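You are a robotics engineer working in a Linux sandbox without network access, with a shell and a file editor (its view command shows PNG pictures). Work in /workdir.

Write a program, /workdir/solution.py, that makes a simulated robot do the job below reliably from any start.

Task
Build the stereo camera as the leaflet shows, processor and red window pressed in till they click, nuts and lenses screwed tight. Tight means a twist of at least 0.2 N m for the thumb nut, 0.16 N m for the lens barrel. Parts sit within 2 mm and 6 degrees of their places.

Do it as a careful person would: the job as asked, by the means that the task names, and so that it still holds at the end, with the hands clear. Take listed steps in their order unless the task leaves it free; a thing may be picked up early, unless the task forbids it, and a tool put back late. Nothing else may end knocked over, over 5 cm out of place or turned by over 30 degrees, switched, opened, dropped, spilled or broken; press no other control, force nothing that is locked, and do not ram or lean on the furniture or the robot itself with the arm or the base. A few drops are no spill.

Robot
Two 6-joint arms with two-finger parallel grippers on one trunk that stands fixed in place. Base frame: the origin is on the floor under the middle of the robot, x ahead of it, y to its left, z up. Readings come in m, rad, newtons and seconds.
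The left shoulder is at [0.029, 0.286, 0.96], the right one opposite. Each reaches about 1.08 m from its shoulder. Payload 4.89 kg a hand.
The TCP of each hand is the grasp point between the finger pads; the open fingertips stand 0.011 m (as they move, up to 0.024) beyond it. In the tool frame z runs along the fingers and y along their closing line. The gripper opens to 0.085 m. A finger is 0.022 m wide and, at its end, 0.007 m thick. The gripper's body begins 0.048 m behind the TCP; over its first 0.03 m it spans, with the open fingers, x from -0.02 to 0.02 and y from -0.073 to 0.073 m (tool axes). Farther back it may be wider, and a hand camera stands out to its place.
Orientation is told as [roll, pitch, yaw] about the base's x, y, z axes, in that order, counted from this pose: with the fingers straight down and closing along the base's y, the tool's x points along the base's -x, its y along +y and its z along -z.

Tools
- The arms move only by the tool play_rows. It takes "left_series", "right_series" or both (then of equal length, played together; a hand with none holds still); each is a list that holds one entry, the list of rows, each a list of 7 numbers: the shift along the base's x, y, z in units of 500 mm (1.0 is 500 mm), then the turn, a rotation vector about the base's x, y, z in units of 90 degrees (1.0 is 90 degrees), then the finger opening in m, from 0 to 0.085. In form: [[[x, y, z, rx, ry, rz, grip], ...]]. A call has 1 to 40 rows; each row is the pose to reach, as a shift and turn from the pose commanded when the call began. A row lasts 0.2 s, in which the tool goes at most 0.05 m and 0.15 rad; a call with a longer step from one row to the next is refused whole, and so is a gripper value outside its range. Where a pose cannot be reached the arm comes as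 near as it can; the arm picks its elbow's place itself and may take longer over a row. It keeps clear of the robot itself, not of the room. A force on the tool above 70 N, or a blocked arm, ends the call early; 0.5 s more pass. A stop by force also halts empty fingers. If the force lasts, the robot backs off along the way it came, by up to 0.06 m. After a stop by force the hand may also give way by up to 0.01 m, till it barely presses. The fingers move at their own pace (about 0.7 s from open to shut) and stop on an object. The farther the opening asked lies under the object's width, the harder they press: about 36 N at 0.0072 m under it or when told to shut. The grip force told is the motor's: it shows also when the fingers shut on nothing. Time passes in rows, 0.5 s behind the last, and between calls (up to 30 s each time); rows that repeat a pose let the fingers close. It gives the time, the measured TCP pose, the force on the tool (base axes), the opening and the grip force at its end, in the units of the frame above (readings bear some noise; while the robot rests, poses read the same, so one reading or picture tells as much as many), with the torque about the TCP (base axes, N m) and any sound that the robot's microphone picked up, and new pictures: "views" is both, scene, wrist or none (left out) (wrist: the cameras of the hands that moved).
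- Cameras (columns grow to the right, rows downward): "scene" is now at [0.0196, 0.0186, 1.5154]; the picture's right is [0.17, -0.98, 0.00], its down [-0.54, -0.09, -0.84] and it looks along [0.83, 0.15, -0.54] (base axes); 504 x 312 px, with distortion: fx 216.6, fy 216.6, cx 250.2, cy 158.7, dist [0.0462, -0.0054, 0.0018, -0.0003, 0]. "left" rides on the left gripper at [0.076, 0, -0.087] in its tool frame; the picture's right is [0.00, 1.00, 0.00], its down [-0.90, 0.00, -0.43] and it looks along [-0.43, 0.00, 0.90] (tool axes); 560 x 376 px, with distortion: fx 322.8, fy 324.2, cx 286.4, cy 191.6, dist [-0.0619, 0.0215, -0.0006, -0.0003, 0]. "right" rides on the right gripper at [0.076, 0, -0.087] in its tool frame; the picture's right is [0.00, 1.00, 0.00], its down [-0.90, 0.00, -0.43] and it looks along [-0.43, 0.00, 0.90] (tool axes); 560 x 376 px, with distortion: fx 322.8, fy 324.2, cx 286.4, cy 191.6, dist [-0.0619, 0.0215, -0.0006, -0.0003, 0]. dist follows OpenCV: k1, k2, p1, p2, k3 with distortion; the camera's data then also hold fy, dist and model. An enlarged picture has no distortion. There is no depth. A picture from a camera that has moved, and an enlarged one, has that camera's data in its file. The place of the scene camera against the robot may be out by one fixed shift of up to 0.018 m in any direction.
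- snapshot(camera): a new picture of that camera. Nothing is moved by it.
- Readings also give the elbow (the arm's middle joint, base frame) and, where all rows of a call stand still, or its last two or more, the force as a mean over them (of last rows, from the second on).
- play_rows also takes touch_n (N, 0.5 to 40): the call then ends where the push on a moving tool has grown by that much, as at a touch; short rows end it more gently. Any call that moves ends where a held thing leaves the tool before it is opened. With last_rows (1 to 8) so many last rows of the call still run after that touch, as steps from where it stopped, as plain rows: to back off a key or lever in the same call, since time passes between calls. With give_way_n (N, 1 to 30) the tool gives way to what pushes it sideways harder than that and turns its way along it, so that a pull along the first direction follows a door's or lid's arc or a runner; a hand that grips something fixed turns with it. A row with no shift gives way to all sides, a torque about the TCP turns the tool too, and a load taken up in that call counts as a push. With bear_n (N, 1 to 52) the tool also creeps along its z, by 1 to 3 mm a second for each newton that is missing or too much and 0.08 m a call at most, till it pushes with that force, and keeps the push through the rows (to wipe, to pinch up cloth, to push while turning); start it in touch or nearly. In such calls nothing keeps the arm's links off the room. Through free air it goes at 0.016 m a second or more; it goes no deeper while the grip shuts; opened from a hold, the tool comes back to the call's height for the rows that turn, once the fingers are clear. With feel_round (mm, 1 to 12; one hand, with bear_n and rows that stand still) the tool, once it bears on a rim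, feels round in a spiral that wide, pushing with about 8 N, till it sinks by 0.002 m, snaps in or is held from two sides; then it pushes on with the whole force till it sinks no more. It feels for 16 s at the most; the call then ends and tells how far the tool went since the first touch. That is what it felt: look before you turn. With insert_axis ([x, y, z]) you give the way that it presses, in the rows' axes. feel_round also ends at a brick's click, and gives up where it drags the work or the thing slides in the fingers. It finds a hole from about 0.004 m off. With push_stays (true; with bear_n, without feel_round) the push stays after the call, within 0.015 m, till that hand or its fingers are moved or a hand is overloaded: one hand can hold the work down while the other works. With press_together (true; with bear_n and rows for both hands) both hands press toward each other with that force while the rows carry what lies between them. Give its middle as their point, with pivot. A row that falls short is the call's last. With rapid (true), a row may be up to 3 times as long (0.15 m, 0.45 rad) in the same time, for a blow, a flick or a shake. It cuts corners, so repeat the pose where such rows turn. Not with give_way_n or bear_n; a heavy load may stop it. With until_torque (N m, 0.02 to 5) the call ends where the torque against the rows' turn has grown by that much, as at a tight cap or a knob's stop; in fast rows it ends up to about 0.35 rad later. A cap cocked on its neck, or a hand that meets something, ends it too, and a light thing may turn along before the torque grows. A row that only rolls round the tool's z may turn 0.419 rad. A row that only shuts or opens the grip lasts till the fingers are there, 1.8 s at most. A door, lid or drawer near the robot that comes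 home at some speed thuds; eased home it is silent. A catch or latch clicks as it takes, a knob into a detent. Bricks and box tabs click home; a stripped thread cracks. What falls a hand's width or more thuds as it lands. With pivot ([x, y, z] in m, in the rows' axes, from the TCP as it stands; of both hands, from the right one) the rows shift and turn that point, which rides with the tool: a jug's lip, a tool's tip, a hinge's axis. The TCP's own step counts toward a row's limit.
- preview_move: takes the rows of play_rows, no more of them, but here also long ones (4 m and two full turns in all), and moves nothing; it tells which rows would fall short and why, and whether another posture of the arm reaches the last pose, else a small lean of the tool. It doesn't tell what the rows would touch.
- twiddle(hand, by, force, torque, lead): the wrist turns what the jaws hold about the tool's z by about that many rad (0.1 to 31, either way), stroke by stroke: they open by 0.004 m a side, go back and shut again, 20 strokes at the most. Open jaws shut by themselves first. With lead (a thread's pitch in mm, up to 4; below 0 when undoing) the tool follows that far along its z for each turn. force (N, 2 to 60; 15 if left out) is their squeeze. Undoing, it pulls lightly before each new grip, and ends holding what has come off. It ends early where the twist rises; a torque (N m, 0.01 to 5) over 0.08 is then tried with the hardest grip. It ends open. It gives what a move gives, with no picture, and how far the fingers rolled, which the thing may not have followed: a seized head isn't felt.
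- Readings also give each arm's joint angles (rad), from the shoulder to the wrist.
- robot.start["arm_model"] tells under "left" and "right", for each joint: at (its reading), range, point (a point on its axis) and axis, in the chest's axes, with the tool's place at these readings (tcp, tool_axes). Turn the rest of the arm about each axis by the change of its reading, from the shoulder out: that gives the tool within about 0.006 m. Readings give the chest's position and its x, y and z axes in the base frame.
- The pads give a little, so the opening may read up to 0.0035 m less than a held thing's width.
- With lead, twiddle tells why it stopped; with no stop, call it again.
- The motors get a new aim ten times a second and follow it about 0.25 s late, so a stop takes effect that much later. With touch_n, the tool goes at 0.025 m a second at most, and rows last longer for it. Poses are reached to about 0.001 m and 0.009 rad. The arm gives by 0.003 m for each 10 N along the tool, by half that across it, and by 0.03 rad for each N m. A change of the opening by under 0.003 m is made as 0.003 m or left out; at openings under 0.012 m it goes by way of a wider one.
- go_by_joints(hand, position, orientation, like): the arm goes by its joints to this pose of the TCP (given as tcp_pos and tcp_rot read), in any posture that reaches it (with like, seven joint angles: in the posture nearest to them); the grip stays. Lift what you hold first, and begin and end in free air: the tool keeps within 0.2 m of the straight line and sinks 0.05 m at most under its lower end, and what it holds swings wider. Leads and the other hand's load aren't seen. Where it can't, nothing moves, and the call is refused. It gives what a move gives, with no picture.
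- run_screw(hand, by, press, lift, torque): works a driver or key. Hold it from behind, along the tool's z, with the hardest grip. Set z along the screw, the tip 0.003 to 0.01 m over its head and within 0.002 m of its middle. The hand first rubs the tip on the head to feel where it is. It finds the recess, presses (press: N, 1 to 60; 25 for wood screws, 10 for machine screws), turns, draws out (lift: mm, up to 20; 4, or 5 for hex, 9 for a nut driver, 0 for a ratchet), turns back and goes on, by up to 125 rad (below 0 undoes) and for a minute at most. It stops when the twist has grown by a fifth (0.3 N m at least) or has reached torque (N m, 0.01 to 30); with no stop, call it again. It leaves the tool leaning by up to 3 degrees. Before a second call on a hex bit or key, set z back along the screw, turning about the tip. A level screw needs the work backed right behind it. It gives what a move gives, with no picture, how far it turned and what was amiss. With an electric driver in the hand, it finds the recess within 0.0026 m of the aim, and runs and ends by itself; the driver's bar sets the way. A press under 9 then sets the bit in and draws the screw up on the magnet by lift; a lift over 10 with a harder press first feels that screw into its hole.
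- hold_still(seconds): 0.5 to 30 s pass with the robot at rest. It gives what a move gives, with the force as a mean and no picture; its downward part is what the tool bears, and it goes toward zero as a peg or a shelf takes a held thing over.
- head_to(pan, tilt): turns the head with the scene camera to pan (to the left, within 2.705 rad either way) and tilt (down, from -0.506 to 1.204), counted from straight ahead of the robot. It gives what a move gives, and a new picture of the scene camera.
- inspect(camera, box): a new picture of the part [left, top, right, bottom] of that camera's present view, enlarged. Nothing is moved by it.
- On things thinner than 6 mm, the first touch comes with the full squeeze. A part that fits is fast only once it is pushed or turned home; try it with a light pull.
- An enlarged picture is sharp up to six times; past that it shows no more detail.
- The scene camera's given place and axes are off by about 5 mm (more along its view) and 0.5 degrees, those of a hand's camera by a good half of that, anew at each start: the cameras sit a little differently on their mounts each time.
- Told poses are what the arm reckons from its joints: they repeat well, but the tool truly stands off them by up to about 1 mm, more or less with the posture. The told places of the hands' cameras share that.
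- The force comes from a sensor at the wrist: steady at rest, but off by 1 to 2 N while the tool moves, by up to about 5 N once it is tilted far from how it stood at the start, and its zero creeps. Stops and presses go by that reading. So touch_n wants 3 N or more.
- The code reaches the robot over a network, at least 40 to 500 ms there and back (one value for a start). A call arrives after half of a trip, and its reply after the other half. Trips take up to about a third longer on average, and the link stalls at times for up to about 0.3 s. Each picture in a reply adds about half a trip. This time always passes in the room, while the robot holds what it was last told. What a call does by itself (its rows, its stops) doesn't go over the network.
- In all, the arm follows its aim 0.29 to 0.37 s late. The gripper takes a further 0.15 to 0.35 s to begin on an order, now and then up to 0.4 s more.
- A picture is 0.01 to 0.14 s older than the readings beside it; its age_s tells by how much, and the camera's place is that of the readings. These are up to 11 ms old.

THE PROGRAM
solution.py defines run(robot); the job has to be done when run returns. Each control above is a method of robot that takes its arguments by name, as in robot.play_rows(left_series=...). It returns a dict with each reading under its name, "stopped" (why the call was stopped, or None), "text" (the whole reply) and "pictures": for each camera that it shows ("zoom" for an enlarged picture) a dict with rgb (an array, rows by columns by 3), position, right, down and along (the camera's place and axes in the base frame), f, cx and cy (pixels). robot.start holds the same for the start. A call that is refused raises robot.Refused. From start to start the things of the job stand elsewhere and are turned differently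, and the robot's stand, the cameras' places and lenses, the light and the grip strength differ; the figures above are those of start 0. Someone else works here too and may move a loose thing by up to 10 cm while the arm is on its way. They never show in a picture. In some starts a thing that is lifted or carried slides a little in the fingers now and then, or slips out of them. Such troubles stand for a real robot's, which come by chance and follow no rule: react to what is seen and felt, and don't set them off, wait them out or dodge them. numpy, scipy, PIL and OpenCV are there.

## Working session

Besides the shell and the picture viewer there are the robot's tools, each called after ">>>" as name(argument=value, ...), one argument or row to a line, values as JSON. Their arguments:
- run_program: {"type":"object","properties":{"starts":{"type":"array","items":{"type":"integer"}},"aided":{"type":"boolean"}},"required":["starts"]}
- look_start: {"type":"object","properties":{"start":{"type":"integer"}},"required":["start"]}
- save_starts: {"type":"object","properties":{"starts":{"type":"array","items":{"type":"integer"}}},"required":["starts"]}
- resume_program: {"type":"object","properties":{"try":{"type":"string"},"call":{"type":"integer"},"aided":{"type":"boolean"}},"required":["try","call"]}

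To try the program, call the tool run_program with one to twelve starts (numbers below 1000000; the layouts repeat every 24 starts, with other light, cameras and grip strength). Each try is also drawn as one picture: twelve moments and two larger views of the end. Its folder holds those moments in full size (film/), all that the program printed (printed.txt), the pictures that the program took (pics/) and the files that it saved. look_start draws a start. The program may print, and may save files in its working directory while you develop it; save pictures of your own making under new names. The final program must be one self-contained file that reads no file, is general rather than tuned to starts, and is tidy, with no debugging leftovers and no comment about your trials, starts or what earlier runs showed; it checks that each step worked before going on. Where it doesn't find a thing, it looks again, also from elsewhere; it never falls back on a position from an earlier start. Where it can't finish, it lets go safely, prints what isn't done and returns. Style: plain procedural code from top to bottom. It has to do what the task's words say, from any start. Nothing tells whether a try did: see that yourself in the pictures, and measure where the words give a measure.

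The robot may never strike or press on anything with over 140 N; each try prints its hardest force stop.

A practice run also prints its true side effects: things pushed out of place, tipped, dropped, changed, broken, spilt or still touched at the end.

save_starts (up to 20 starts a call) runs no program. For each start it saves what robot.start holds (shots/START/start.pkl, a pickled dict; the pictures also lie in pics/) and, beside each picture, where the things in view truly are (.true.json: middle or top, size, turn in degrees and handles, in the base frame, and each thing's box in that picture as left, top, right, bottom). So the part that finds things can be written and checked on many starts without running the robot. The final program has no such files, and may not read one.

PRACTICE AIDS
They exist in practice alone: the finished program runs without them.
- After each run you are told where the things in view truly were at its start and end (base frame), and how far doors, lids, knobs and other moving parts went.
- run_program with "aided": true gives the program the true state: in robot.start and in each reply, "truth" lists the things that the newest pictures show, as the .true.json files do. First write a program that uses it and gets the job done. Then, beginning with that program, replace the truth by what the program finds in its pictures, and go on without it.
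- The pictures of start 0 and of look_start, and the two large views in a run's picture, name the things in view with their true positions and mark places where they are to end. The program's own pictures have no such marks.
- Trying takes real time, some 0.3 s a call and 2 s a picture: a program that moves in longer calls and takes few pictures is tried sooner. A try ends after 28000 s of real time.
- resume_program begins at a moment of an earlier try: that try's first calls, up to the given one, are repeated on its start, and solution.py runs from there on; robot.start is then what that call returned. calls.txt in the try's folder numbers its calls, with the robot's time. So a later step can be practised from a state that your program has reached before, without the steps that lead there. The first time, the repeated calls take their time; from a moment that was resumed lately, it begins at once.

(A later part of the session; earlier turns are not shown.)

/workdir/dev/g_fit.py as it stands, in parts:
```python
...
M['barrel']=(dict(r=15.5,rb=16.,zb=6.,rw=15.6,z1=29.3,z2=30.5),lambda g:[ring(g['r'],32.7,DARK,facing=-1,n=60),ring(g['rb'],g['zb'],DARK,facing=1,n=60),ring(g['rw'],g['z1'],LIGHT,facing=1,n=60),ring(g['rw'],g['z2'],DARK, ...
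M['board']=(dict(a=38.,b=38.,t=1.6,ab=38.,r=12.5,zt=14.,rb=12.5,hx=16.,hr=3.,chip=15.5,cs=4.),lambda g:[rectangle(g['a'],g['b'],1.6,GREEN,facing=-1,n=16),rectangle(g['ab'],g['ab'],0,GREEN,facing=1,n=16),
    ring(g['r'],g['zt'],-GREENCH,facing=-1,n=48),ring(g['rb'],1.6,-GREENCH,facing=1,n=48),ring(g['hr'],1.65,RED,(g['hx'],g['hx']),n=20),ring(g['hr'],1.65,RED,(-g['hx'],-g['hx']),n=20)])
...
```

View /workdir/pics/m1.png

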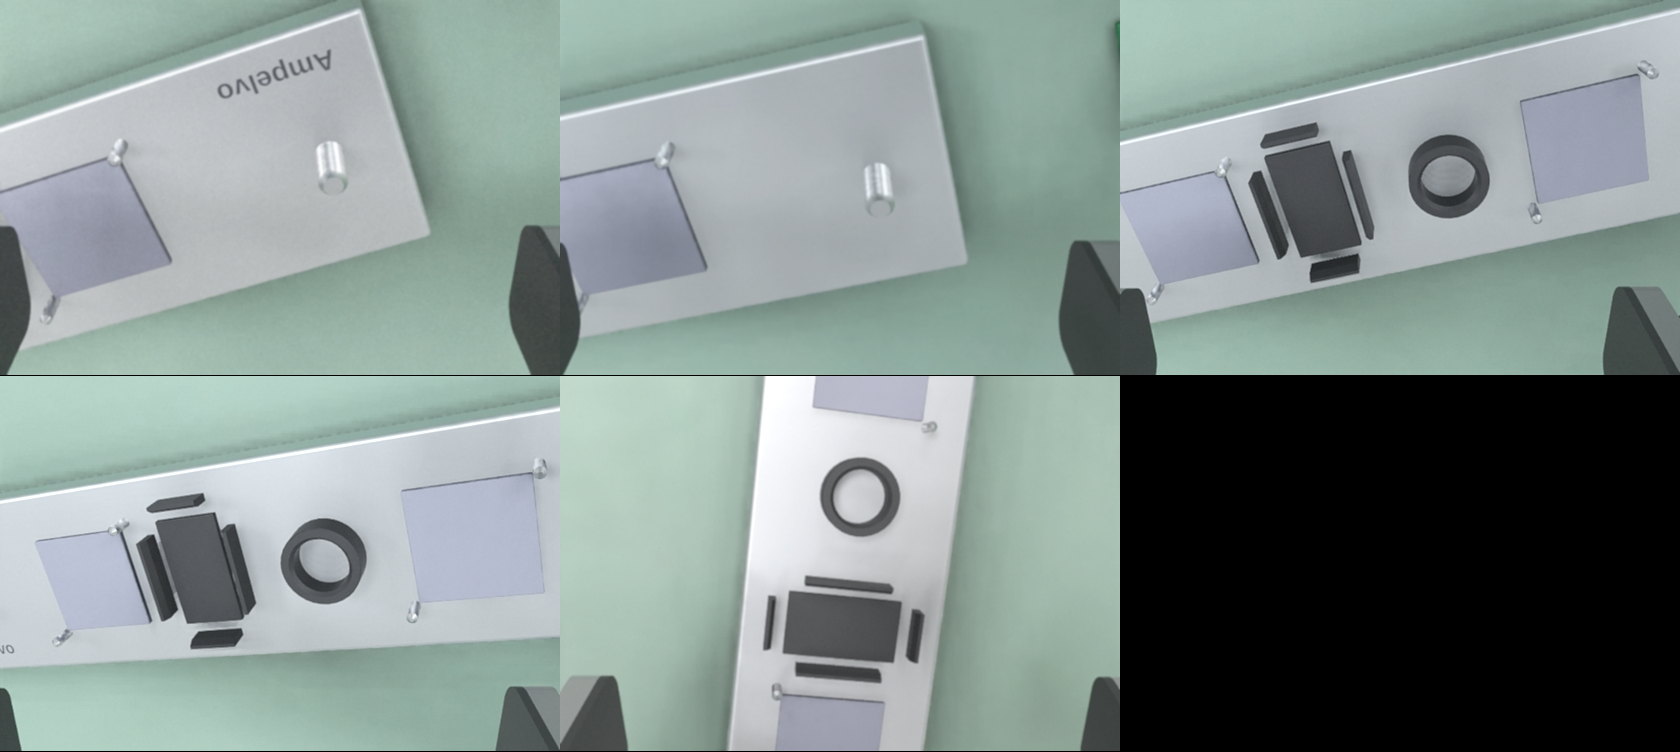

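```bash
cd /workdir && export OMP_NUM_THREADS=1 OPENBLAS_NUM_THREADS=1 && sed -i "s/dict(a=38.,b=38.,t=1.6,ab=38.,r=12.5,zt=14.,rb=12.5,hx=16.,hr=3.,chip=15.5,cs=4.)/dict(a=40.7,b=40.7,t=1.6,ab=40.85,r=12.5,zt=13.3,rb=12.5,hx=16.54,hr=3.07,chip=15.5,cs=4.)/" dev/g_fit.py && python3 dev/g_fit.py board module cell projector window nut barrel | cut -c1-260; python3 - <<'E'
import cv2,numpy as np
ims=[cv2.resize(cv2.imread(f'/workdir/pics/g_{n}.png'),None,fx=0.55,fy=0.55,interpolation=cv2.INTER_AREA) for n in('board','module','nut','barrel')]
cv2.imwrite('/workdir/pics/m1.png',np.vstack([np.hstack(ims[:2]),np.hstack(ims[2:])]))
E
```

```text
board 0 left 0.98 0.048 [ 0.03 -0.19 -0.59  0.01  0.    0.01]
board 0 right 0.82 0.097 [-0.3  -0.7  -0.81 -0.    0.01  0.01]
board 5 left 0.85 0.073 [ 0.25 -0.04  0.03 -0.01  0.   -0.01]
board 6 left 0.91 0.071 [-0.5  -0.13  0.13  0.01  0.    0.  ]
board 6 right 0.85 0.084 [ 0.31  0.07  0.31 -0.   -0.01 -0.01]
board 4 left 0.02 0.132 [-2.31  1.54 -1.31 -0.   -0.    1.59]
board 4 right 0.85 0.078 [-0.14  0.51  0.13 -0.   -0.01  0.  ]
board 0.068 {'a': 40.62, 'b': 40.65, 't': 1.6, 'ab': 40.83, 'r': 12.49, 'zt': 13.1, 'rb': 12.5, 'hx': 16.53, 'hr': 3.11, 'chip': 15.5, 'cs': 4.0} z0 [739.58 739.24 740.35 740.3  740.53 740.34]
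module 0 left 0.8 0.06 [-0.82 -0.7  -1.09 -0.   -0.    0.01]
module 5 left 0.8 0.081 [ 0.32 -0.66 -0.12 -0.   -0.01  0.  ]
module 6 left 0.84 0.063 [ 0.76 -0.05  0.12 -0.   -0.   -0.  ]
module 4 left 0.84 0.079 [-0.57  0.01 -0.62 -0.   -0.    0.  ]
module 0.066 {'a': 22.37, 'b': 37.81, 'p': 3.57, 'w': 0.82, 'h': 18.15, 'l': 13.02} z0 [739.79 740.44 740.79 739.8 ]
cell 0 left 0.8 0.114 [-0.21 -0.2  -0.7   0.02  0.01  0.05]
cell 0 right 0.78 0.109 [ 0.13  0.3  -1.09 -0.01 -0.01  0.06]
cell 5 left 0.87 0.089 [ 0.93  0.56  0.11 -0.01 -0.01  0.07]
cell 5 right 0.7 0.122 [ 0.5  -0.54 -0.79 -0.   -0.01 -0.08]
cell 6 right 0.79 0.114 [ 0.55 -0.07 -0.28  0.01 -0.01  0.07]
cell 4 left 0.77 0.095 [ 0.44  0.62 -0.73  0.01 -0.01 -0.06]
cell 4 right 0.77 0.112 [ 0.25  0.02  0.05 -0.01 -0.01  0.11]
cell 0.065 {'r': 9.06, 'zt': 12.75, 'rb': 8.96, 'zb': 0.56, 'ri': 6.55} z0 [739.58 739.48 740.44 739.8  740.12 739.52 740.5 ]
projector 0 right 0.84 0.081 [ 1.29  0.4  -1.03 -0.02 -0.    0.  ]
projector 5 right 0.92 0.076 [ 0.43  0.04 -0.09 -0.01 -0.01  0.05]
projector 6 right 0.94 0.061 [-0.29  0.12  0.47  0.01 -0.01  0.01]
projector 4 left 0.86 0.051 [-0.37  0.85 -0.87 -0.02  0.02  0.  ]
projector 0.059 {'r': 7.07, 'zt': 22.48, 'rb': 6.98, 'zb': 0.19, 'ri': 3.97} z0 [739.14 740.04 740.63 739.32]
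window 0 right 1.0 0.047 [-0.14 -0.66 -0.95  0.    0.01  0.  ]
window 5 right 1.01 0.033 [ 0.11  0.27 -0.47  0.   -0.01  0.02]
window 6 right 1.0 0.057 [ 0.62 -0.27 -0.06  0.   -0.01  0.  ]
window 4 right 1.0 0.043 [-0.3   0.1  -0.    0.01 -0.    0.  ]
window 0.04 {'r': 11.03, 'zt': 14.3, 'rb': 11.0, 'zb': 3.82, 'ri': 6.98} z0 [739.13 739.6  740.01 740.07]
nut 0 right 0.6 0.162 [-0.23  0.88 -1.3  -0.    0.   -0.  ]
nut 5 left 0.63 0.153 [ 0.51  0.22  0.04 -0.    0.    0.02]
nut 5 right 0.64 0.142 [ 0.47 -0.11 -0.93  0.   -0.    0.01]
nut 6 left 0.62 0.16 [ 0.48 -0.19 -0.47  0.    0.   -0.02]
nut 6 right 0.51 0.199 [-0.23  0.15 -0.09  0.    0.    0.01]
nut 4 left 0.66 0.153 [-0.51  0.65 -0.37 -0.    0.   -0.04]
nut 4 right 0.62 0.15 [ 0.37  0.94 -0.03 -0.   -0.   -0.  ]
nut 0.11 {'r': 12.24, 'zt': 15.18, 'ri': 3.49, 'rn': 12.82, 'zn': 14.8} z0 [738.73 740.03 738.92 739.43 739.84 739.58 739.9 ]
barrel 0 left 0.81 0.086 [ 0.18  0.69 -0.93  0.   -0.01  0.  ]
barrel 5 left 0.91 0.074 [-0.84 -0.64 -0.22 -0.01  0.    0.02]
barrel 5 right 0.88 0.07 [-0.28  0.5  -0.68  0.01 -0.01  0.04]
barrel 6 left 0.86 0.087 [ 0.38  0.27  0.08  0.01 -0.    0.03]
barrel 6 right 0.83 0.082 [ 0.1  -0.08 -0.13  0.01 -0.01 -0.  ]
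barrel 4 left 0.72 0.128 [-0.05  0.82 -0.59 -0.01 -0.01  0.01]
barrel 0.078 {'r': 15.4, 'rb': 15.96, 'zb': 6.01, 'rw': 15.73, 'z1': 28.95, 'z2': 30.45} z0 [739.31 739.97 739.48 740.18 739.94 739.56]
```

View /workdir/pics/m1.png

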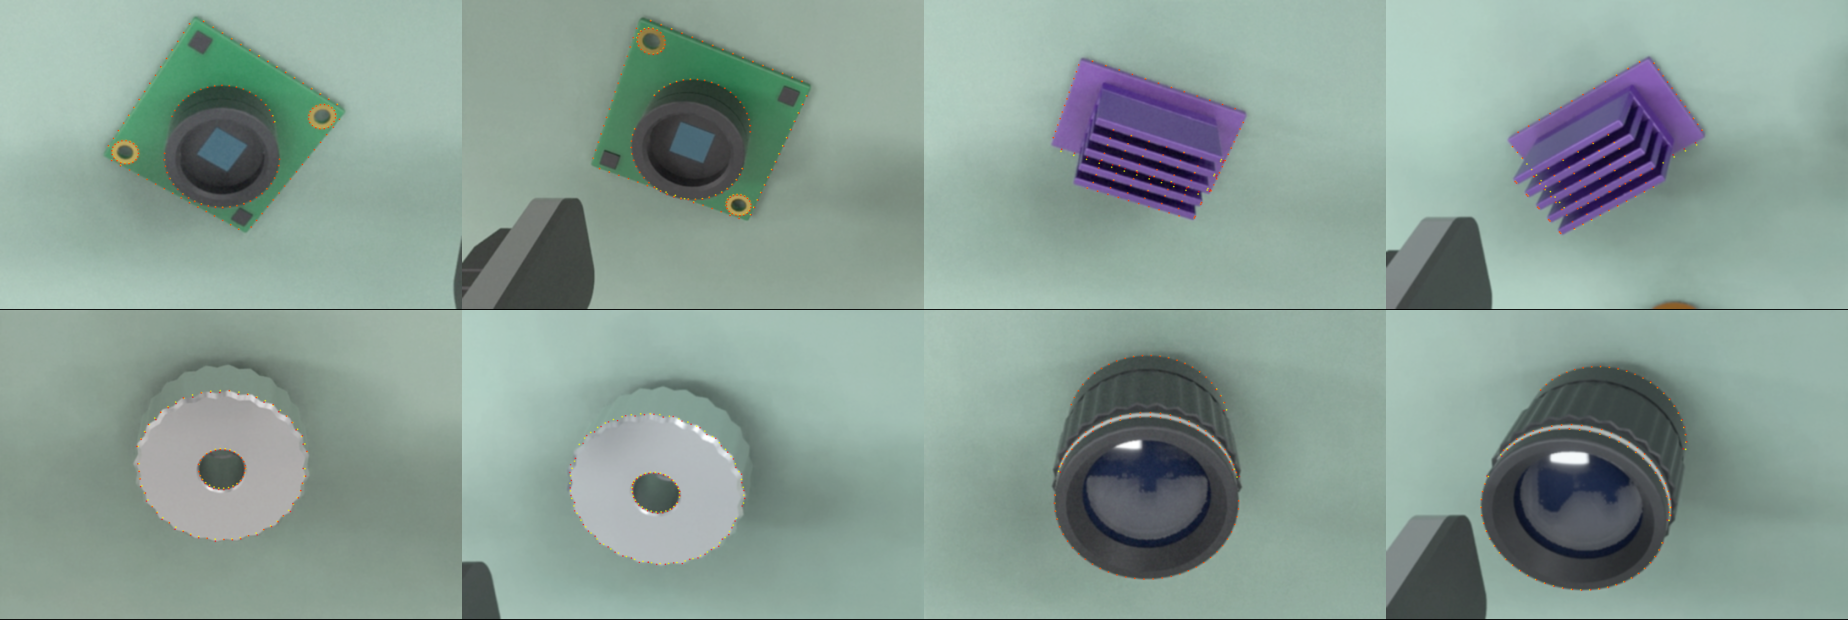

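```bash
cd /workdir && cat > src/00_head.py <<'E'
"""Builds the stereo camera of the leaflet.

Lengths are in mm, angles in rad, and a pose is a 4 x 4 matrix in the robot's base frame.
"""
import cv2
import numpy as np
from numpy import pi
from numpy.linalg import inv, norm
from scipy.ndimage import gaussian_filter1d
from scipy.spatial.transform import Rotation

X, Y, Z = np.eye(3)
DOWN = np.diag([-1.0, 1.0, -1.0, 1.0])
SIDES = {"left": 1, "right": -1}

bench = {}      # the robot, its newest readings and what is known of the table
hands = {}      # for each hand: its camera, the opening asked of it and what it holds
things = []     # the parts that were found: kind, pose and whether they are built in


class Setback(Exception):
    """A step did not go as it should."""


# ---------------------------------------------------------------- Geometry

def frame(shift=(0, 0, 0), turn=(0, 0, 0)):
    pose = np.eye(4)
    pose[:3, :3] = Rotation.from_rotvec(turn).as_matrix()
    pose[:3, 3] = shift
    return pose


def carry(pose, points):
    return np.asarray(points, float) @ pose[:3, :3].T + pose[:3, 3]


def twist(pose):
    """The shift and the rotation vector of a pose."""
    return np.r_[pose[:3, 3], Rotation.from_matrix(pose[:3, :3]).as_rotvec()]


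def raised(pose, height):
    return frame(height * Z) @ pose


def yaw_of(pose):
    return np.arctan2(pose[1, 0], pose[0, 0])


def tilt_of(pose):
    return np.arccos(min(pose[2, 2], 1.0))


def wrap(angle):
    return (angle + pi) % (2 * pi) - pi


def grid(spans, step):
    """The points of a grid that reaches so far to either side along each axis."""
    axes = [step * np.arange(-(span // step), span // step + 1) for span in spans]
    return np.stack(np.meshgrid(*axes), -1).reshape(-1, len(spans))


def block(sx, sy, low, high, at=(0, 0), radius=0):
    """An upright convex solid, as the planes that bound it: a box, grown sideways by a radius."""
    angles = np.arange(16) * pi / 8
    normals = np.column_stack([np.cos(angles), np.sin(angles)])
    reach = np.abs(normals) @ [sx / 2, sy / 2] + radius + normals @ at
    walls = np.column_stack([normals, np.zeros(16), -reach])
    return np.vstack([walls, [0, 0, 1, -high], [0, 0, -1, low]])


def drum(radius, low, high, at=(0, 0)):
    return block(0, 0, low, high, at, radius)


def posed(solids, pose, grow=0):
    return np.asarray(solids) @ inv(pose) - [0, 0, 0, grow]


def heights_over(solids, points):
    """For each solid, plane and point: how far the point lies outside the plane."""
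    return solids[..., :3] @ points.T + solids[..., 3:]


def hidden(points, eye, solids):
    """Which points the solids hide from the eye."""
    start = heights_over(solids, points)
    change = heights_over(solids, eye[None]) - start
    crossing = -start / np.where(np.abs(change) < 1e-9, 1e-9, change)
    enter = np.where(change <= -1e-9, crossing, 0).max(1)
    leave = np.where(change > -1e-9, crossing, 1).min(1)
    return (enter < leave).any(0)


E
cat > src/10_models.py <<'E'
# ---------------------------------------------------------------- What the parts look like
# An edge is sampled as rows of five vectors: the point, the edge's direction, the way out of the
# part, the way it has to face the camera to be seen, and the tint that is stronger inside than outside.

LIGHT = np.ones(3) / 3
DARK = -LIGHT
RED = np.array([1, -1, 0])
GOLD = np.array([0.7, 0.3, -1])
GREEN = np.array([-1, 1.5, -0.7])
BLUE = np.array([-1, -0.2, 1.1])
PURPLE = np.array([0.4, -1.1, 0.6])
VIOLET = np.array([-0.3, -0.9, 1])
GREY = np.array([1.2, -1.4, 0.5])
REDDER, GREENER, BLUER = np.eye(3)
NEAR, FAR = 1, -1


def ring(radius, z, tint, at=(0, 0), side=0, hole=False):
    count = int(np.clip(5 * radius, 20, 60))
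    angles = (np.arange(count) + 0.5) * 2 * pi / count
    radial = np.column_stack([np.cos(angles), np.sin(angles), np.zeros(count)])
    out = -radial if hole else radial
    return np.stack([radial * radius + [*at, z], np.cross(Z, radial), out, side * out, np.tile(tint, (count, 1))], 1)


def line(start, end, out, tint, side=0, step=2.0):
    start, end = np.array(start, float), np.array(end, float)
    length = norm(end - start)
    count = max(2, round(length / step))
    points = start + np.outer((np.arange(count) + 0.5) / count, end - start)
    vectors = (end - start) / length, out, side * out, tint
    return np.stack([points, *(np.tile(vector, (count, 1)) for vector in vectors)], 1)


def rectangle(sx, sy, z, tint, at=(0, 0), side=0, step=2.0, trim=1.0):
    lines = []
    for out, along, across, length in ((X, Y, sx, sy), (-X, Y, sx, sy), (Y, X, sy, sx), (-Y, X, sy, sx)):
        middle, half = [*at, z] + out * across / 2, along * (length / 2 - trim)
        lines.append(line(middle - half, middle + half, out, tint, side, step))
    return np.concatenate(lines)


def plate_edges():
    edges = [rectangle(257.7, 57, 9, GREY, step=4, trim=3),
             ring(10.48, 17.2, DARK, (18, 0), FAR), ring(10.48, 10, DARK, (18, 0), NEAR),
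             ring(7.43, 10, DARK, (18, 0), NEAR, hole=True),
             rectangle(18, 32, 11.25, DARK, (-19, 0), FAR), rectangle(18, 32, 10, DARK, (-19, 0), NEAR)]
    for s in (1, -1):
        edges += [rectangle(30.3, 30.3, 11.1, VIOLET, (55 * s, 0), FAR, trim=3),
                  rectangle(30.3, 30.3, 10, DARK, (55 * s, 0), NEAR, trim=3)]
        for z, side in ((10, NEAR), (16.35, FAR)):
            edges += [line((13.7 * s - 19, -10, z), (13.7 * s - 19, 10, z), s * X, DARK, side),
                      line((-24, 21.7 * s, z), (-14, 21.7 * s, z), s * Y, DARK, side)]
    return edges


def plate_solids():
    solids = [block(258, 58, 0, 9), drum(10.5, 9, 17.2, (18, 0))]
    for s in (1, -1):
        solids += [drum(3, 9, 24, (113 * s, 0)), block(2.2, 23, 9, 16.3, (12.6 * s - 19, 0)),
                   block(13, 2.2, 9, 16.3, (-19, 20.6 * s))]
        solids += [drum(1.5, 9, 18, (x + 16.5 * s, 16.5 * s)) for x in (55, -55)]
    return solids


def processor_edges():
    edges = [rectangle(22.37, 37.8, 1.6, PURPLE, side=FAR), rectangle(22.37, 37.8, 0, PURPLE, side=NEAR)]
    for fin in range(-2, 3):
        for s in (1, -1):
            x = 3.57 * fin + 0.82 * s
            tint, side, step = (PURPLE, FAR, 2) if abs(fin + s) == 3 else (REDDER, 0, 4)
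            edges += [line((x, -11, 18.15), (x, 11, 18.15), s * X, tint, side, step),
                      line((3.57 * fin - 0.4, 13 * s, 18.15), (3.57 * fin + 0.4, 13 * s, 18.15), s * Y, PURPLE, FAR)]
    return edges


def cover_edges():
    edges = [rectangle(160.2, 53.4, 27.9, BLUE, side=FAR, step=5, trim=4),
             rectangle(159.2, 52.3, 0, BLUE, side=NEAR, step=5, trim=4)]
    for x, outer, inner, top in ((55, 16.74, 12.6, 34.5), (-55, 16.74, 12.6, 34.5), (18, 10.94, 7.18, 31.5)):
        edges += [ring(outer, top, REDDER, (x, 0)), ring(inner, top - 0.65, REDDER, (x, 0), NEAR, hole=True),
                  ring(inner + 0.4, top, REDDER, (x, 0), FAR, hole=True)]
    for s in (1, -1):
        edges.append(ring(3.53, 4.3, BLUER, (113 * s, 0), hole=True))
        for z, side in ((4.3, FAR), (0, NEAR)):
            edges.append(line((127 * s, -12, z), (127 * s, 12, z), s * X, BLUE, side))
            edges += [line((90 * s, 13.9 * t, z), (125 * s, 13.9 * t, z), t * Y, BLUE, side, 3) for t in (1, -1)]
    return edges


def part(name, edges, solids, radius, height, period, width, grip_at, grip_yaws=np.arange(24) * pi / 12):
    """The period is the turn after which the part is the same again: 0 for a round one. It is held
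    across its width, with the fingertips at the height grip_at and the tool at one of the yaws."""
    return {"name": name, "edges": np.concatenate(edges), "solids": np.array(solids), "radius": radius,
            "height": height, "period": period, "width": width, "grip_at": grip_at, "grip_yaws": grip_yaws}


PARTS = {
    "plate": part("back plate", plate_edges(), plate_solids(), 132, 24, 2 * pi, 58, 2, (0, pi)),
    "processor": part("processor", processor_edges(), [block(22, 38, 0, 1.6), block(16, 26, 0, 18)],
                      22, 18.5, pi, 16, 7.5, (pi / 2, -pi / 2)),
    "projector": part("dot projector",
                      [ring(7.07, 22.5, GOLD, side=FAR), ring(6.98, 0.2, GOLD, side=NEAR),
                       ring(3.97, 24.1, GOLD, hole=True)],
                      [drum(7, 0, 24)], 7, 24, 0, 14, 10),
    "board": part("sensor board",
                  [rectangle(40.63, 40.63, 1.6, GREEN, side=FAR), rectangle(40.83, 40.83, 0, GREEN, side=NEAR),
                   ring(12.5, 13.1, -GREENER, side=FAR), ring(12.5, 1.6, -GREENER, side=NEAR),
                   ring(3.1, 1.65, RED, (16.53, 16.53)), ring(3.1, 1.65, RED, (-16.53, -16.53))],
                  [block(41, 41, 0, 1.6), drum(12.5, 0, 13.4)], 29, 13.6, pi, 25, 4),
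    "filter": part("filter cell",
                   [ring(9.06, 12.75, RED, side=FAR), ring(8.96, 0.56, RED, side=NEAR),
                    ring(6.55, 13.4, RED, hole=True)],
                   [drum(9, 0, 13.5)], 9, 14, 0, 18, 7),
    "cover": part("front cover", cover_edges(),
                  [block(160, 54, 0, 28.5), block(254, 28, 0, 4.3), drum(16.7, 0, 34.5, (55, 0)),
                   drum(16.7, 0, 34.5, (-55, 0)), drum(11, 0, 31.5, (18, 0))],
                  128, 35, 2 * pi, 54, 8, (0, pi)),
    "nut": part("thumb nut",
                [ring(12.24, 15.18, GREY, side=FAR), ring(12.82, 14.8, GREY, side=NEAR),
                 ring(3.49, 15, LIGHT, side=FAR, hole=True), ring(3.49, 14.6, LIGHT, side=NEAR, hole=True)],
                [drum(8, 0, 5), drum(12.8, 5, 14.8)], 13, 15, 0, 25.5, 4),
    "window": part("red window",
                   [ring(11.03, 14.3, RED, side=FAR), ring(11, 3.82, RED, side=NEAR), ring(6.98, 16.1, RED, hole=True)],
                   [drum(7, 0, 4), drum(11, 4, 15)], 11, 16, 0, 22, 7),
    "lens": part("lens barrel",
                 [ring(15.4, 32.7, DARK, side=FAR), ring(15.96, 6, DARK, side=NEAR),
                  ring(15.73, 28.95, LIGHT, side=NEAR), ring(15.73, 30.45, DARK, side=NEAR)],
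                 [drum(12.5, 0, 6), drum(16, 6, 27), drum(15.4, 6, 32.7)], 16.5, 33, 0, 32.6, 17.5),
}


def tip_reach(opening):
    """How far the fingertips stand beyond the TCP."""
    return np.interp(opening, [20, 40, 60, 72, 85], [24.2, 22.6, 19.0, 15.7, 10.95])


def finger_edges(opening):
    tip, inner = tip_reach(opening), opening / 2
    edges = []
    for s in (1, -1):
        edges += [line((10.95, s * (inner + 1.55), tip - 36), (10.95, s * (inner + 1.55), tip - 8), -s * Y, LIGHT),
                  line((10.95, s * (inner + 6.58), tip - 33), (10.95, s * (inner + 6.58), tip - 13), s * Y, LIGHT),
                  line((-10.95, s * inner, tip - 36), (-10.95, s * inner, tip - 8), -s * Y, DARK),
                  line((-4, s * inner, tip), (4, s * inner, tip), -s * Y, DARK, step=1.3),
                  line((9.5, s * (inner + 1.5), tip - 1.28), (9.5, s * (inner + 5.8), tip - 1.28), Z, DARK, step=0.5),
                  line((10.95, s * (inner + 2.2), tip - 37.4), (10.95, s * (inner + 5.8), tip - 37.4), -Z, LIGHT,
                       step=0.7)]
    return np.concatenate(edges)


def finger_boxes(opening):
    """The fingers and their knuckles, as boxes from corner to corner in the tool's frame."""
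    tip, inner = tip_reach(opening), opening / 2
    return [((-width, s * inner, tip - back), (width, s * (inner + thick), tip - front))
            for width, thick, front, back in ((11, 6.5, 0, 6.5), (11, 13, 6.5, 38), (14, 27, 38, 65)) for s in (1, -1)]


BODY_BOXES = [((-20, -73, -78), (20, 73, -48)), ((-45, -45, -200), (45, 45, -78)), ((40, -30, -130), (100, 30, -72))]


E
cat > src/20_vision.py <<'E'
# ---------------------------------------------------------------- Measuring a part by its edges

def project(view, points):
    """Where points show in a view, and how far off they are."""
    seen = carry(inv(view["pose"]), points)
    depth = np.maximum(seen[..., 2], 1.0)
    return view["centre"] + view["f"] * seen[..., :2] / depth[..., None], depth


def sample(image, at):
    return cv2.remap(image, at.astype(np.float32), None, cv2.INTER_LINEAR, borderMode=cv2.BORDER_REPLICATE)


def outline(edges, pose, view):
    """Where the edges show in a view, and the outward normal of each there."""
    at, along, out = (project(view, carry(pose, edges[:, 0] + step))[0]
                      for step in (0, 0.1 * edges[:, 1], 0.1 * edges[:, 2]))
    normal = (along - at)[:, ::-1] * [1, -1]
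    normal *= (np.sign(np.sum(normal * (out - at), 1)) / (norm(normal, axis=1) + 1e-12))[:, None]
    return at, normal


def in_sight(edges, pose, view, solids):
    """The edges that face the camera, lie in the picture and are not behind one of the solids."""
    points, eye = carry(pose, edges[:, 0]), view["pose"][:3, 3]
    rays = (eye - points) @ pose[:3, :3]
    facing = np.sum(edges[:, 3] * rays, 1) > 0.03 * norm(rays, axis=1)
    at = project(view, points)[0]
    inside = np.all((at > 6) & (at < np.array(view["image"].shape[1::-1]) - 7), 1)
    return edges[(facing | ~edges[:, 3].any(1)) & inside & ~hidden(points, eye, solids)]


def search(sights, poses, shifts, grain):
    """Of these poses, each moved by each shift, the one whose edges agree best with the views."""
    scores = np.zeros((len(poses), len(shifts)))
    for view, edges in sights:
        scale = view["f"] / project(view, carry(poses[0], edges[:, 0].mean(0)))[1]
        image = cv2.GaussianBlur(view["image"], (0, 0), max(0.4 * grain * scale, 0.3))
        for score, pose in zip(scores, poses):
            across = outline(edges, pose, view)[1] * max(0.7 * grain * scale, 1)
            at = project(view, carry(pose, edges[:, 0]) + shifts[:, None])[0]
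            contrast = sample(image, at - across) - sample(image, at + across)
            score += np.tanh(np.einsum("snc,nc->sn", contrast, edges[:, 4]) / 25).sum(1)
    best_pose, best_shift = np.unravel_index(scores.argmax(), scores.shape)
    return frame(shifts[best_shift]) @ poses[best_pose]


def match(view, edges, pose, reach):
    """Looks across each edge for its step in the picture: gives the points, their pixels and their normals."""
    at, normal = outline(edges, pose, view)
    span = reach * view["f"] / np.median(project(view, carry(pose, edges[:, 0]))[1])
    steps = 0.5 * np.arange(-int(2 * span) - 5, int(2 * span) + 6)
    profiles = np.einsum("nsc,nc->ns", sample(view["image"], at[:, None] + steps[:, None] * normal[:, None]),
                         edges[:, 4])
    slope = -8 * gaussian_filter1d(profiles, 2.0, axis=1, order=1, mode="nearest")
    before, here, after = slope[:, :-2], slope[:, 1:-1], slope[:, 2:]
    merit = np.where((here >= before) & (here > after), here, 0) * np.exp(-0.5 * (steps[1:-1] / (0.8 * span + 1)) ** 2)
    offset = steps[1:-1] + 0.25 * (before - after) / np.minimum(before - 2 * here + after, -1e-9)
    offset = np.take_along_axis(offset, merit.argmax(1)[:, None], 1)
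    found = merit.max(1) > 3
    return edges[found, 0], (at + offset * normal)[found], normal[found]


def fit(sights, pose, slack, prior):
    """Fits the pose to the views, within the slack (three shifts, three turns) of the prior one.
    Gives the pose and the share of the edges that were found where it puts them."""
    slack = np.array(slack, float)
    for reach in (1.5, 1.0, 0.6, 0.4):
        matches = [(view, *match(view, edges, pose, reach)) for view, edges in sights]
        for _ in range(4):
            slopes, misses = [], []
            for view, points, pixels, normals in matches:
                to_camera = inv(view["pose"]) @ pose
                seen = carry(to_camera, points)
                ray = seen[:, :2] / seen[:, 2:]
                misses.append(np.sum((ray - (pixels - view["centre"]) / view["f"]) * normals, 1) * seen[:, 2])
                push = np.column_stack([normals, -np.sum(normals * ray, 1)]) @ to_camera[:3, :3]
                slopes.append(np.hstack([push, np.cross(points, push)]))
            slopes, misses = np.concatenate(slopes), np.concatenate(misses)
            weighted = slopes.T / (0.3 * (1 + (4 * misses / reach) ** 2)) ** 2
            step = np.linalg.solve(weighted @ slopes + np.diag(slack ** -2),
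                                   -weighted @ misses - twist(inv(prior) @ pose) / slack ** 2)
            pose = pose @ frame(step[:3], step[3:])
    return pose, np.sum(np.abs(misses) < 0.3) / sum(len(edges) for _, edges in sights)


E
cat > src/30_arm.py <<'E'
# ---------------------------------------------------------------- Moving the arms

def call(control, **arguments):
    reply = getattr(bench["robot"], control)(**arguments)
    if "left_tcp_pos" in reply:
        bench["readings"] = reply
    return reply


def reading(hand, name):
    return np.array(bench["readings"][f"{hand}_{name}"], float)


def gap_of(hand):
    return 1000 * reading(hand, "opening")


def tool(hand):
    turn = Rotation.from_euler("xyz", reading(hand, "tcp_rot")).as_rotvec()
    return frame(1000 * reading(hand, "tcp_pos"), turn) @ DOWN


def posture(hand, pose):
    """For a pose of the tool: how far the arm stays short of its full stretch, its heading and the wrist's roll."""
    wrist = carry(pose, -242 * Z) - hands[hand]["shoulder"]
    heading = np.arctan2(wrist[1], wrist[0]) + SIDES[hand] * np.arcsin(134 / max(norm(wrist[:2]), 134))
    across = np.array([-np.sin(heading), np.cos(heading), 0])
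    link = np.cross(pose[:3, 2], across)
    link /= norm(link)
    stretch = norm(wrist - 100 * link - (wrist @ across) * across)
    return 816.8 - stretch, heading, np.arctan2(-link @ pose[:3, 1], -link @ pose[:3, 0])


def coordinates(hand, pose):
    """A pose as place, lean and yaw, with the yaw counted the way that the wrist can get there."""
    axis = np.cross(-Z, pose[:3, 2])
    lean = axis * np.arccos(min(-pose[2, 2], 1.0)) / (norm(axis) + 1e-12)
    _, heading, roll = posture(hand, pose)
    yaw = heading + roll + wrap(yaw_of(frame(turn=-lean) @ pose @ DOWN) - heading - roll)
    return np.r_[pose[:3, 3], lean, yaw]


def play(hand, poses, **options):
    """Takes the tool through the poses, a row each."""
    start = tool(hand)
    rows = [[*(pose - start)[:3, 3] / 500, *twist(pose @ inv(start))[3:] / (pi / 2), hands[hand]["opening"] / 1000]
            for pose in poses]
    return call("play_rows", **{f"{hand}_series": [rows]}, **options)


def move(hand, goal, pace=45, **options):
    """Goes straight to the goal, by at most pace mm a row, and tells whether nothing stopped it."""
    start, end = coordinates(hand, tool(hand)), coordinates(hand, goal)
    way = end - start
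    count = int(max(norm(way[:3]) / pace, (norm(way[3:6]) + abs(way[6])) / 0.13)) + 1
    speeds = np.r_[0.2, 0.6, np.ones(count - 1), 0.6, 0.15] if norm(way[:3]) > 20 and pace > 10 else np.ones(count)
    stations = start + np.outer(np.r_[np.cumsum(speeds) / speeds.sum(), 1], way)
    poses = [frame(station[:3], station[3:6]) @ frame(turn=station[6] * Z) @ DOWN for station in stations]
    calls = int(max(len(poses) / 40, abs(way[6]) / 2.4)) + 1
    for rows in np.array_split(np.array(poses), calls):
        if play(hand, rows, **options)["stopped"]:
            return False
    return True


def set_fingers(hand, opening):
    hands[hand]["opening"] = float(np.clip(opening, 0, 85))
    play(hand, [tool(hand)] * 3)


E
grep -n "stopped" runs/006_start3/printed.txt | grep -v "stopped None" | head; sed -n 1,200p runs/006_start3/calls.txt | head -20; cat dev/e2.py | head -70; cut -c1-400 runs/006_start3/printed.txt | head -60
```

```text
9:touch 0.085 t 43.1 pos [0.7004, 0.2999, 0.7511] rot [0.0, 0.002, 0.007] F [0.4, -0.1, 0.9] T [0.01, 0.03, 0.01] open 0.0851 gf 0.5 stopped stopped in row 19 (left hand): the force on the tool changed by as much as was asked; the commanded pose now lies on the row's line, as far along as the tool got
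13:touch 0.06 t 52.2 pos [0.7005, 0.2996, 0.7591] rot [0.0, 0.0, -0.002] F [0.5, -0.1, 1.8] T [0.06, 0.04, 0.01] open 0.0603 gf 0.0 stopped stopped in row 16 (left hand): the force on the tool changed by as much as was asked; the commanded pose now lies on the row's line, as far along as the tool got
17:touch 0.04 t 61.1 pos [0.7005, 0.3, 0.7627] rot [-0.002, 0.0, -0.002] F [0.6, -0.6, 0.3] T [0.08, 0.04, 0.0] open 0.04 gf 0.1 stopped stopped in row 15 (left hand): the force on the tool changed by as much as was asked; the commanded pose now lies on the row's line, as far along as the tool got
21:touch 0.02 t 70.0 pos [0.7006, 0.2997, 0.7644] rot [0.003, 0.002, 0.007] F [0.4, -0.3, 0.6] T [0.05, 0.04, 0.02] open 0.02 gf 0.0 stopped stopped in row 14 (left hand): the force on the tool changed by as much as was asked; the commanded pose now lies on the row's line, as far along as the tool got
25:touch 0.0 t 78.7 pos [0.7001, 0.3004, 0.7643] rot [0.004, 0.002, -0.001] F [-0.2, -0.2, 1.0] T [0.03, -0.02, 0.01] open 0.0 gf 18.5 stopped stopped in row 14 (left hand): the force on the tool changed by as much as was asked; the commanded pose now lies on the row's line, as far along as the tool got
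47:stopped in row 14 (left hand): the force on the tool changed by as much as was asked; the commanded pose now lies on the row's line, as far along as the tool got
1 3.6 s play_rows
2 6.6 s play_rows
3 10.5 s play_rows
4 12.9 s play_rows
5 13.2 s snapshot
6 13.8 s inspect
7 17.1 s play_rows
8 17.4 s snapshot
9 18.0 s inspect
10 21.0 s play_rows
11 21.4 s snapshot
12 21.9 s inspect
13 24.9 s play_rows
14 25.3 s snapshot
15 25.8 s inspect
16 28.8 s play_rows
17 29.2 s snapshot
18 29.7 s inspect
19 32.8 s play_rows
20 33.2 s snapshot
def run(robot):
    S['robot']=robot; note(robot.start)
    truth=robot.start['truth']
    log=[]
    T={}
    for t in truth: T.setdefault(t['name'],[]).append(t)
    # right hand: camera looks along +y, level
    Rv=Rot.from_euler('z',np.pi/2).as_matrix()@down(0,-np.radians(64.5))
    show=np.array([0.70,0.06,0.93])
    move('right',[0.62,-0.25,1.0],down(np.pi/2))
    r=move('right',[0.70,-0.09,0.94],Rv,views='wrist'); print(brief(r,'right')); pic=r['pictures']['right']
    print({k:v for k,v in pic.items() if k!='rgb'})
    def side(name,rad=0.03,dz=-0.015):
        r=note(robot.snapshot(camera='right')); pic=r['pictures']['right']
        p,R=pose('left')
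        z=zoom('right',pic,p+[0,0,dz],rad)
        log.append(dict(name=name,pic=pic,zoom=z,p=p,R=R,open=S['r']['left_opening']))
    move('left',show,down(np.pi/2))
    for g in (0.085,0.065,0.045,0.03,0.015,0.0):
        r=move('left',grip=g,hold=6); print(brief(r,'left'))
        side('open%.3f'%g,0.05,0.015)
    # touch table for finger length
    for g in (0.085,0.06,0.04,0.02,0.0):
        move('left',[0.70,0.30,0.80],down(0),grip=g,hold=5)
        r=move('left',[0.70,0.30,0.74],step=0.003,touch_n=4); print('touch',g,brief(r,'left')); print(r['text'] if g==0 else '')
        r=note(robot.hold_still(seconds=0.5)); print('  hold',brief(r,'left'))
        r=move('left',pose('left')[0]+[0,0,0.02]); print('  up',brief(r,'left'))
    for nm,i,w,zt,yo in (('processor module',0,0.016,0.006,0),('sensor board',0,0.025,0.004,0),('filter cell',1,0.018,0.006,0),('thumb nut',0,0.026,0.006,0),('lens barrel',0,0.033,0.018,0),('dot projector',0,0.014,0.012,0),('projector window',0,0.022,0.008,0)):
        t=T[nm][i]; P=np.array(t['centre'])
        if nm in('dot projector','projector window'): continue
        yaw=np.radians(t['yaw'])+np.pi/2 if nm[0] in 'ps' else 0
        yaw=(yaw+np.pi/2)%np.pi-np.pi/2
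        move('left',[P[0],P[1],0.85],down(yaw),grip=w+0.016)
        move('left',[P[0],P[1],0.74+0.023+zt],down(yaw),step=0.02,hold=2)
        r=move('left',grip=0.0,hold=5,views='wrist'); print(nm,brief(r,'left'))
        move('left',[P[0],P[1],0.93],down(yaw),step=0.02)
        r=move('left',show,down(np.pi/2),views='wrist'); print(nm,brief(r,'left'))
        log.append(dict(name=nm+' own',pic=r['pictures']['left'],zoom=zoom('left',r['pictures']['left'],pose('left')[0]+[0,0,-0.015],0.028)))
        side(nm,0.022,-0.022)
        move('left',show+[0,0,0.04],down(0)); side(nm+' below',0.022,-0.022)
        move('left',[P[0],P[1],0.9],down(yaw))
        move('left',[P[0],P[1],0.74+0.023+zt+0.0005],down(yaw),step=0.02,hold=2)
        move('left',grip=w+0.016,hold=5)
        move('left',[P[0],P[1],0.85],down(yaw),step=0.02)
    # swap roles
    move('left',[0.62,0.3,1.0],down(-np.pi/2),grip=0.085)
    move('right',[0.62,-0.25,1.0],down(0))
    Rv=Rot.from_euler('z',-np.pi/2).as_matrix()@down(0,-np.radians(64.5))
    show=np.array([0.70,-0.06,0.93])
    r=move('left',[0.70,0.09,0.94],Rv)
    def side(name,rad=0.03,dz=-0.015):
        r=note(robot.snapshot(camera='left')); pic=r['pictures']['left']
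        p,R=pose('right')
        z=zoom('left',pic,p+[0,0,dz],rad)
        log.append(dict(name=name,pic=pic,zoom=z,p=p,R=R,open=S['r']['right_opening']))
    for nm,i,w,zt,yo in (('dot projector',0,0.014,0.012,0),('projector window',0,0.022,0.008,0)):
        t=T[nm][i]; P=np.array(t['centre']); yaw=0; h='right'
        move(h,[P[0],P[1],0.85],down(yaw),grip=w+0.016)
        move(h,[P[0],P[1],0.74+0.023+zt],down(yaw),step=0.02,hold=2)
        r=move(h,grip=0.0,hold=5,views='wrist'); print(nm,brief(r,h))
        move(h,[P[0],P[1],0.93],down(yaw),step=0.02)
        r=move(h,show,down(-np.pi/2),views='wrist'); print(nm,brief(r,h))
        log.append(dict(name=nm+' own',pic=r['pictures'][h],zoom=zoom(h,r['pictures'][h],pose(h)[0]+[0,0,-0.015],0.028)))
        side(nm,0.022,-0.022)
        move(h,show+[0,0,0.04],down(0)); side(nm+' below',0.022,-0.022)
        move(h,[P[0],P[1],0.9],down(yaw))
        move(h,[P[0],P[1],0.74+0.023+zt+0.0005],down(yaw),step=0.02,hold=2)
        move(h,grip=w+0.016,hold=5)
        move(h,[P[0],P[1],0.85],down(yaw),step=0.02)
    pickle.dump(log,open('log.pkl','wb'))
t 6.6 pos [0.6996, -0.0895, 0.94] rot [0.003, -1.122, 1.574] F [-1.3, -2.1, -0.7] T [0.22, -0.06, -0.14] open 0.0851 gf 0.1 stopped None
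{'position': array([ 0.7003, -0.2007,  0.909 ]), 'right': array([-1.    , -0.0045,  0.0014]), 'down': array([0.0013, 0.0038, 1.    ]), 'along': array([-0.0045,  1.    , -0.0038]), 'f': 322.8, 'cx': 286.4, 'cy': 191.6, 'fy': 324.2, 'dist': array([-0.0619,  0.0215, -0.0006, -0.0003,  0.    ]), 'model': 'radial', 'age_s': 0.087}
t 12.9 pos [0.6998, 0.0596, 0.9301] rot [0.001, -0.004, 1.567] F [0.4, 0.4, 0.4] T [-0.05, 0.07, 0.0] open 0.0851 gf 0.0 stopped None
t 17.1 pos [0.6998, 0.0596, 0.9301] rot [0.001, -0.004, 1.567] F [0.1, 0.2, 0.1] T [-0.01, 0.03, 0.01] open 0.0651 gf 0.1 stopped None
t 21.0 pos [0.6998, 0.0596, 0.9301] rot [0.001, -0.004, 1.567] F [0.2, 0.1, -0.2] T [0.01, 0.04, 0.01] open 0.0451 gf 0.1 stopped None
t 24.9 pos [0.6998, 0.0596, 0.9301] rot [0.001, -0.004, 1.567] F [0.2, 0.2, 0.1] T [-0.02, 0.04, 0.0] open 0.0303 gf 0.0 stopped None
t 28.8 pos [0.6998, 0.0596, 0.9301] rot [0.001, -0.004, 1.567] F [0.0, 0.4, 0.1] T [-0.04, 0.02, 0.01] open 0.0152 gf 0.1 stopped None
t 32.8 pos [0.6998, 0.0596, 0.9301] rot [0.001, -0.004, 1.567] F [0.2, 0.0, 0.1] T [0.03, 0.03, 0.01] open 0.0 gf 18.3 stopped None
touch 0.085 t 43.1 pos [0.7004, 0.2999, 0.7511] rot [0.0, 0.002, 0.007] F [0.4, -0.1, 0.9] T [0.01, 0.03, 0.01] open 0.0851 gf 0.5 stopped stopped in row 19 (left hand): the force on the tool changed by as much as was asked; the commanded pose now lies on the row's line, as far along as the tool got

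  hold t 44.5 pos [0.7004, 0.3, 0.7511] rot [-0.002, 0.004, 0.005] F [0.1, -0.6, 0.6] T [0.08, -0.01, 0.01] open 0.0851 gf 0.2 stopped None
  up t 45.9 pos [0.6992, 0.2998, 0.7711] rot [-0.002, 0.004, 0.005] F [0.3, -0.4, -0.4] T [0.05, 0.04, -0.01] open 0.0851 gf 0.0 stopped None
touch 0.06 t 52.2 pos [0.7005, 0.2996, 0.7591] rot [0.0, 0.0, -0.002] F [0.5, -0.1, 1.8] T [0.06, 0.04, 0.01] open 0.0603 gf 0.0 stopped stopped in row 16 (left hand): the force on the tool changed by as much as was asked; the commanded pose now lies on the row's line, as far along as the tool got

  hold t 53.6 pos [0.7005, 0.2997, 0.7591] rot [-0.002, 0.0, -0.004] F [0.3, -0.3, 1.0] T [0.08, 0.02, 0.01] open 0.0603 gf 0.4 stopped None
  up t 55.0 pos [0.7006, 0.3006, 0.7791] rot [-0.002, 0.0, -0.002] F [-0.1, -0.8, -0.7] T [0.11, -0.03, 0.0] open 0.0599 gf 0.1 stopped None
touch 0.04 t 61.1 pos [0.7005, 0.3, 0.7627] rot [-0.002, 0.0, -0.002] F [0.6, -0.6, 0.3] T [0.08, 0.04, 0.0] open 0.04 gf 0.1 stopped stopped in row 15 (left hand): the force on the tool changed by as much as was asked; the commanded pose now lies on the row's line, as far along as the tool got

  hold t 62.5 pos [0.7005, 0.3, 0.7628] rot [-0.002, 0.0, -0.002] F [0.2, -0.7, 0.5] T [0.1, 0.05, 0.02] open 0.04 gf 0.1 stopped None
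  up t 63.9 pos [0.7002, 0.2998, 0.7829] rot [-0.002, 0.0, -0.002] F [0.4, -0.3, -0.7] T [0.06, 0.05, -0.01] open 0.04 gf 0.0 stopped None
touch 0.02 t 70.0 pos [0.7006, 0.2997, 0.7644] rot [0.003, 0.002, 0.007] F [0.4, -0.3, 0.6] T [0.05, 0.04, 0.02] open 0.02 gf 0.0 stopped stopped in row 14 (left hand): the force on the tool changed by as much as was asked; the commanded pose now lies on the row's line, as far along as the tool got

  hold t 71.3 pos [0.7006, 0.2997, 0.7644] rot [0.003, 0.002, 0.007] F [0.4, 0.0, 0.3] T [0.02, 0.07, 0.01] open 0.02 gf 0.1 stopped None
  up t 72.7 pos [0.6999, 0.2998, 0.7843] rot [0.003, 0.002, 0.007] F [0.0, 0.3, -0.3] T [-0.04, -0.01, 0.0] open 0.02 gf 0.0 stopped None
touch 0.0 t 78.7 pos [0.7001, 0.3004, 0.7643] rot [0.004, 0.002, -0.001] F [-0.2, -0.2, 1.0] T [0.03, -0.02, 0.01] open 0.0 gf 18.5 stopped stopped in row 14 (left hand): the force on the tool changed by as much as was asked; the commanded pose now lies on the row's line, as far along as the tool got
t: 78.7
left_tcp_pos: [0.7001, 0.3004, 0.7643]
left_tcp_rot: [0.004, 0.002, -0.001]
left_wrist_force: [-0.2, -0.2, 1.0]
left_ft_torque: [0.03, -0.02, 0.01]
left_opening: 0.0
left_finger_force: 18.5
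left_joint angles: [-0.021, 0.681, 0.0, 1.7, 2.381, 1.574, -0.023]
left_elbow: [0.3282, 0.4191, 1.2902]
right_tcp_pos: [0.6997, -0.0896, 0.9401]
right_tcp_rot: [0.002, -1.122, 1.574]
right_wrist_force: [-1.1, -2.2, -0.5]
right_ft_torque: [0.2, -0.06, -0.13]
right_opening: 0.0851
right_finger_force: 0.1
right_joint angles: [-0.033, 0.604, 0.0, 1.682, 2.201, 0.45, -1.663]
right_elbow: [0.3009, -0.4211, 1.3101]
left joints allow a turn about the tool's z of: [2.967, -2.967]
chest position: [-0.0001, -0.0, 0.9599]
chest axes: [[1.0, 0.0, 0.0], [0.0, 1.0, 0.0], [0.0, 0.0, 1.0]]
head pan, tilt: [0.04, 0.583]
stopped in row 14 (left hand): the force on the tool changed by as much as was asked; the commanded pose now lies on the row's line, as far along as the tool got
  hold t 80.1 pos [0.7001, 0.3004, 0.7643] rot [0.004, 0.002, -0.001] F [-0.1, 0.0, 0.0] T [-0.01, -0.02, 0.02] open 0.0 gf 19.0 stopped None
  up t 81.6 pos [0.6999, 0.3002, 0.7841] rot [0.004, 0.002, -0.001] F [-0.6, -0.3, 0.1] T [0.05, -0.09, -0.01] open 0.0 gf 18.6 stopped None
processor module t 90.1 pos [0.8589, 0.23, 0.7694] rot [-0.002, 0.002, 1.36] F [-0.1, -0.8, -0.1] T [0.12, -0.01, 0.01] open 0.0159 gf 25.3 stopped None
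processor module t 95.8 pos [0.7006, 0.0601, 0.9303] rot [0.0, -0.004, 1.571] F [0.3, -0.7, 0.3] T [0.1, 0.04, 0.01] open 0.0159 gf 24.6 stopped None
sensor board t 124.2 pos [0.6767, 0.4398, 0.767] rot [-0.004, 0.002, -1.276] F [0.7, 0.1, 0.4] T [-0.01, 0.11, 0.01] open 0.0 gf 16.1 stopped None
sensor board t 132.9 pos [0.6996, 0.0599, 0.93] rot [0.01, -0.005, 1.574] F [0.1, 0.0, -0.1] T [0.01, 0.03, 0.01] open 0.0 gf 15.0 stopped None
filter cell t 159.3 pos [0.711, 0.0276, 0.7691] rot [-0.005, -0.003, 0.0] F [0.4, -0.5, -0.2] T [0.07, 0.05, 0.01] open 0.0181 gf 25.1 stopped None
filter cell t 166.1 pos [0.6999, 0.0597, 0.93] rot [0.001, -0.001, 1.571] F [-0.4, -0.7, -0.2] T [0.09, -0.05, 0.01] open 0.0181 gf 25.0 stopped None
thumb nut t 190.5 pos [0.7637, 0.4326, 0.7682] rot [0.002, -0.004, 0.001] F [0.5, 0.2, -0.2] T [-0.02, 0.07, 0.02] open 0.0255 gf 24.7 stopped None
thumb nut t 197.4 pos [0.6999, 0.0601, 0.9301] rot [0.0, 0.004, 1.567] F [0.3, 0.3, 0.0] T [-0.03, 0.04, 0.0] open 0.0255 gf 24.9 stopped None
lens barrel t 221.2 pos [0.7464, 0.506, 0.7811] rot [0.0, -0.003, 0.005] F [0.1, -0.1, 0.1] T [0.07, 0.01, 0.01] open 0.0326 gf 24.8 stopped None
lens barrel t 227.9 pos [0.6999, 0.06, 0.9298] rot [0.004, -0.002, 1.571] F [-0.3, 0.6, -0.8] T [-0.07, -0.04, 0.01] open 0.0326 gf 24.9 stopped None
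dot projector t 263.6 pos [0.7652, -0.1092, 0.7758] rot [-0.005, 0.002, 0.0] F [0.0, -0.4, 0.9] T [0.06, -0.01, 0.0] open 0.0141 gf 24.7 stopped None
```

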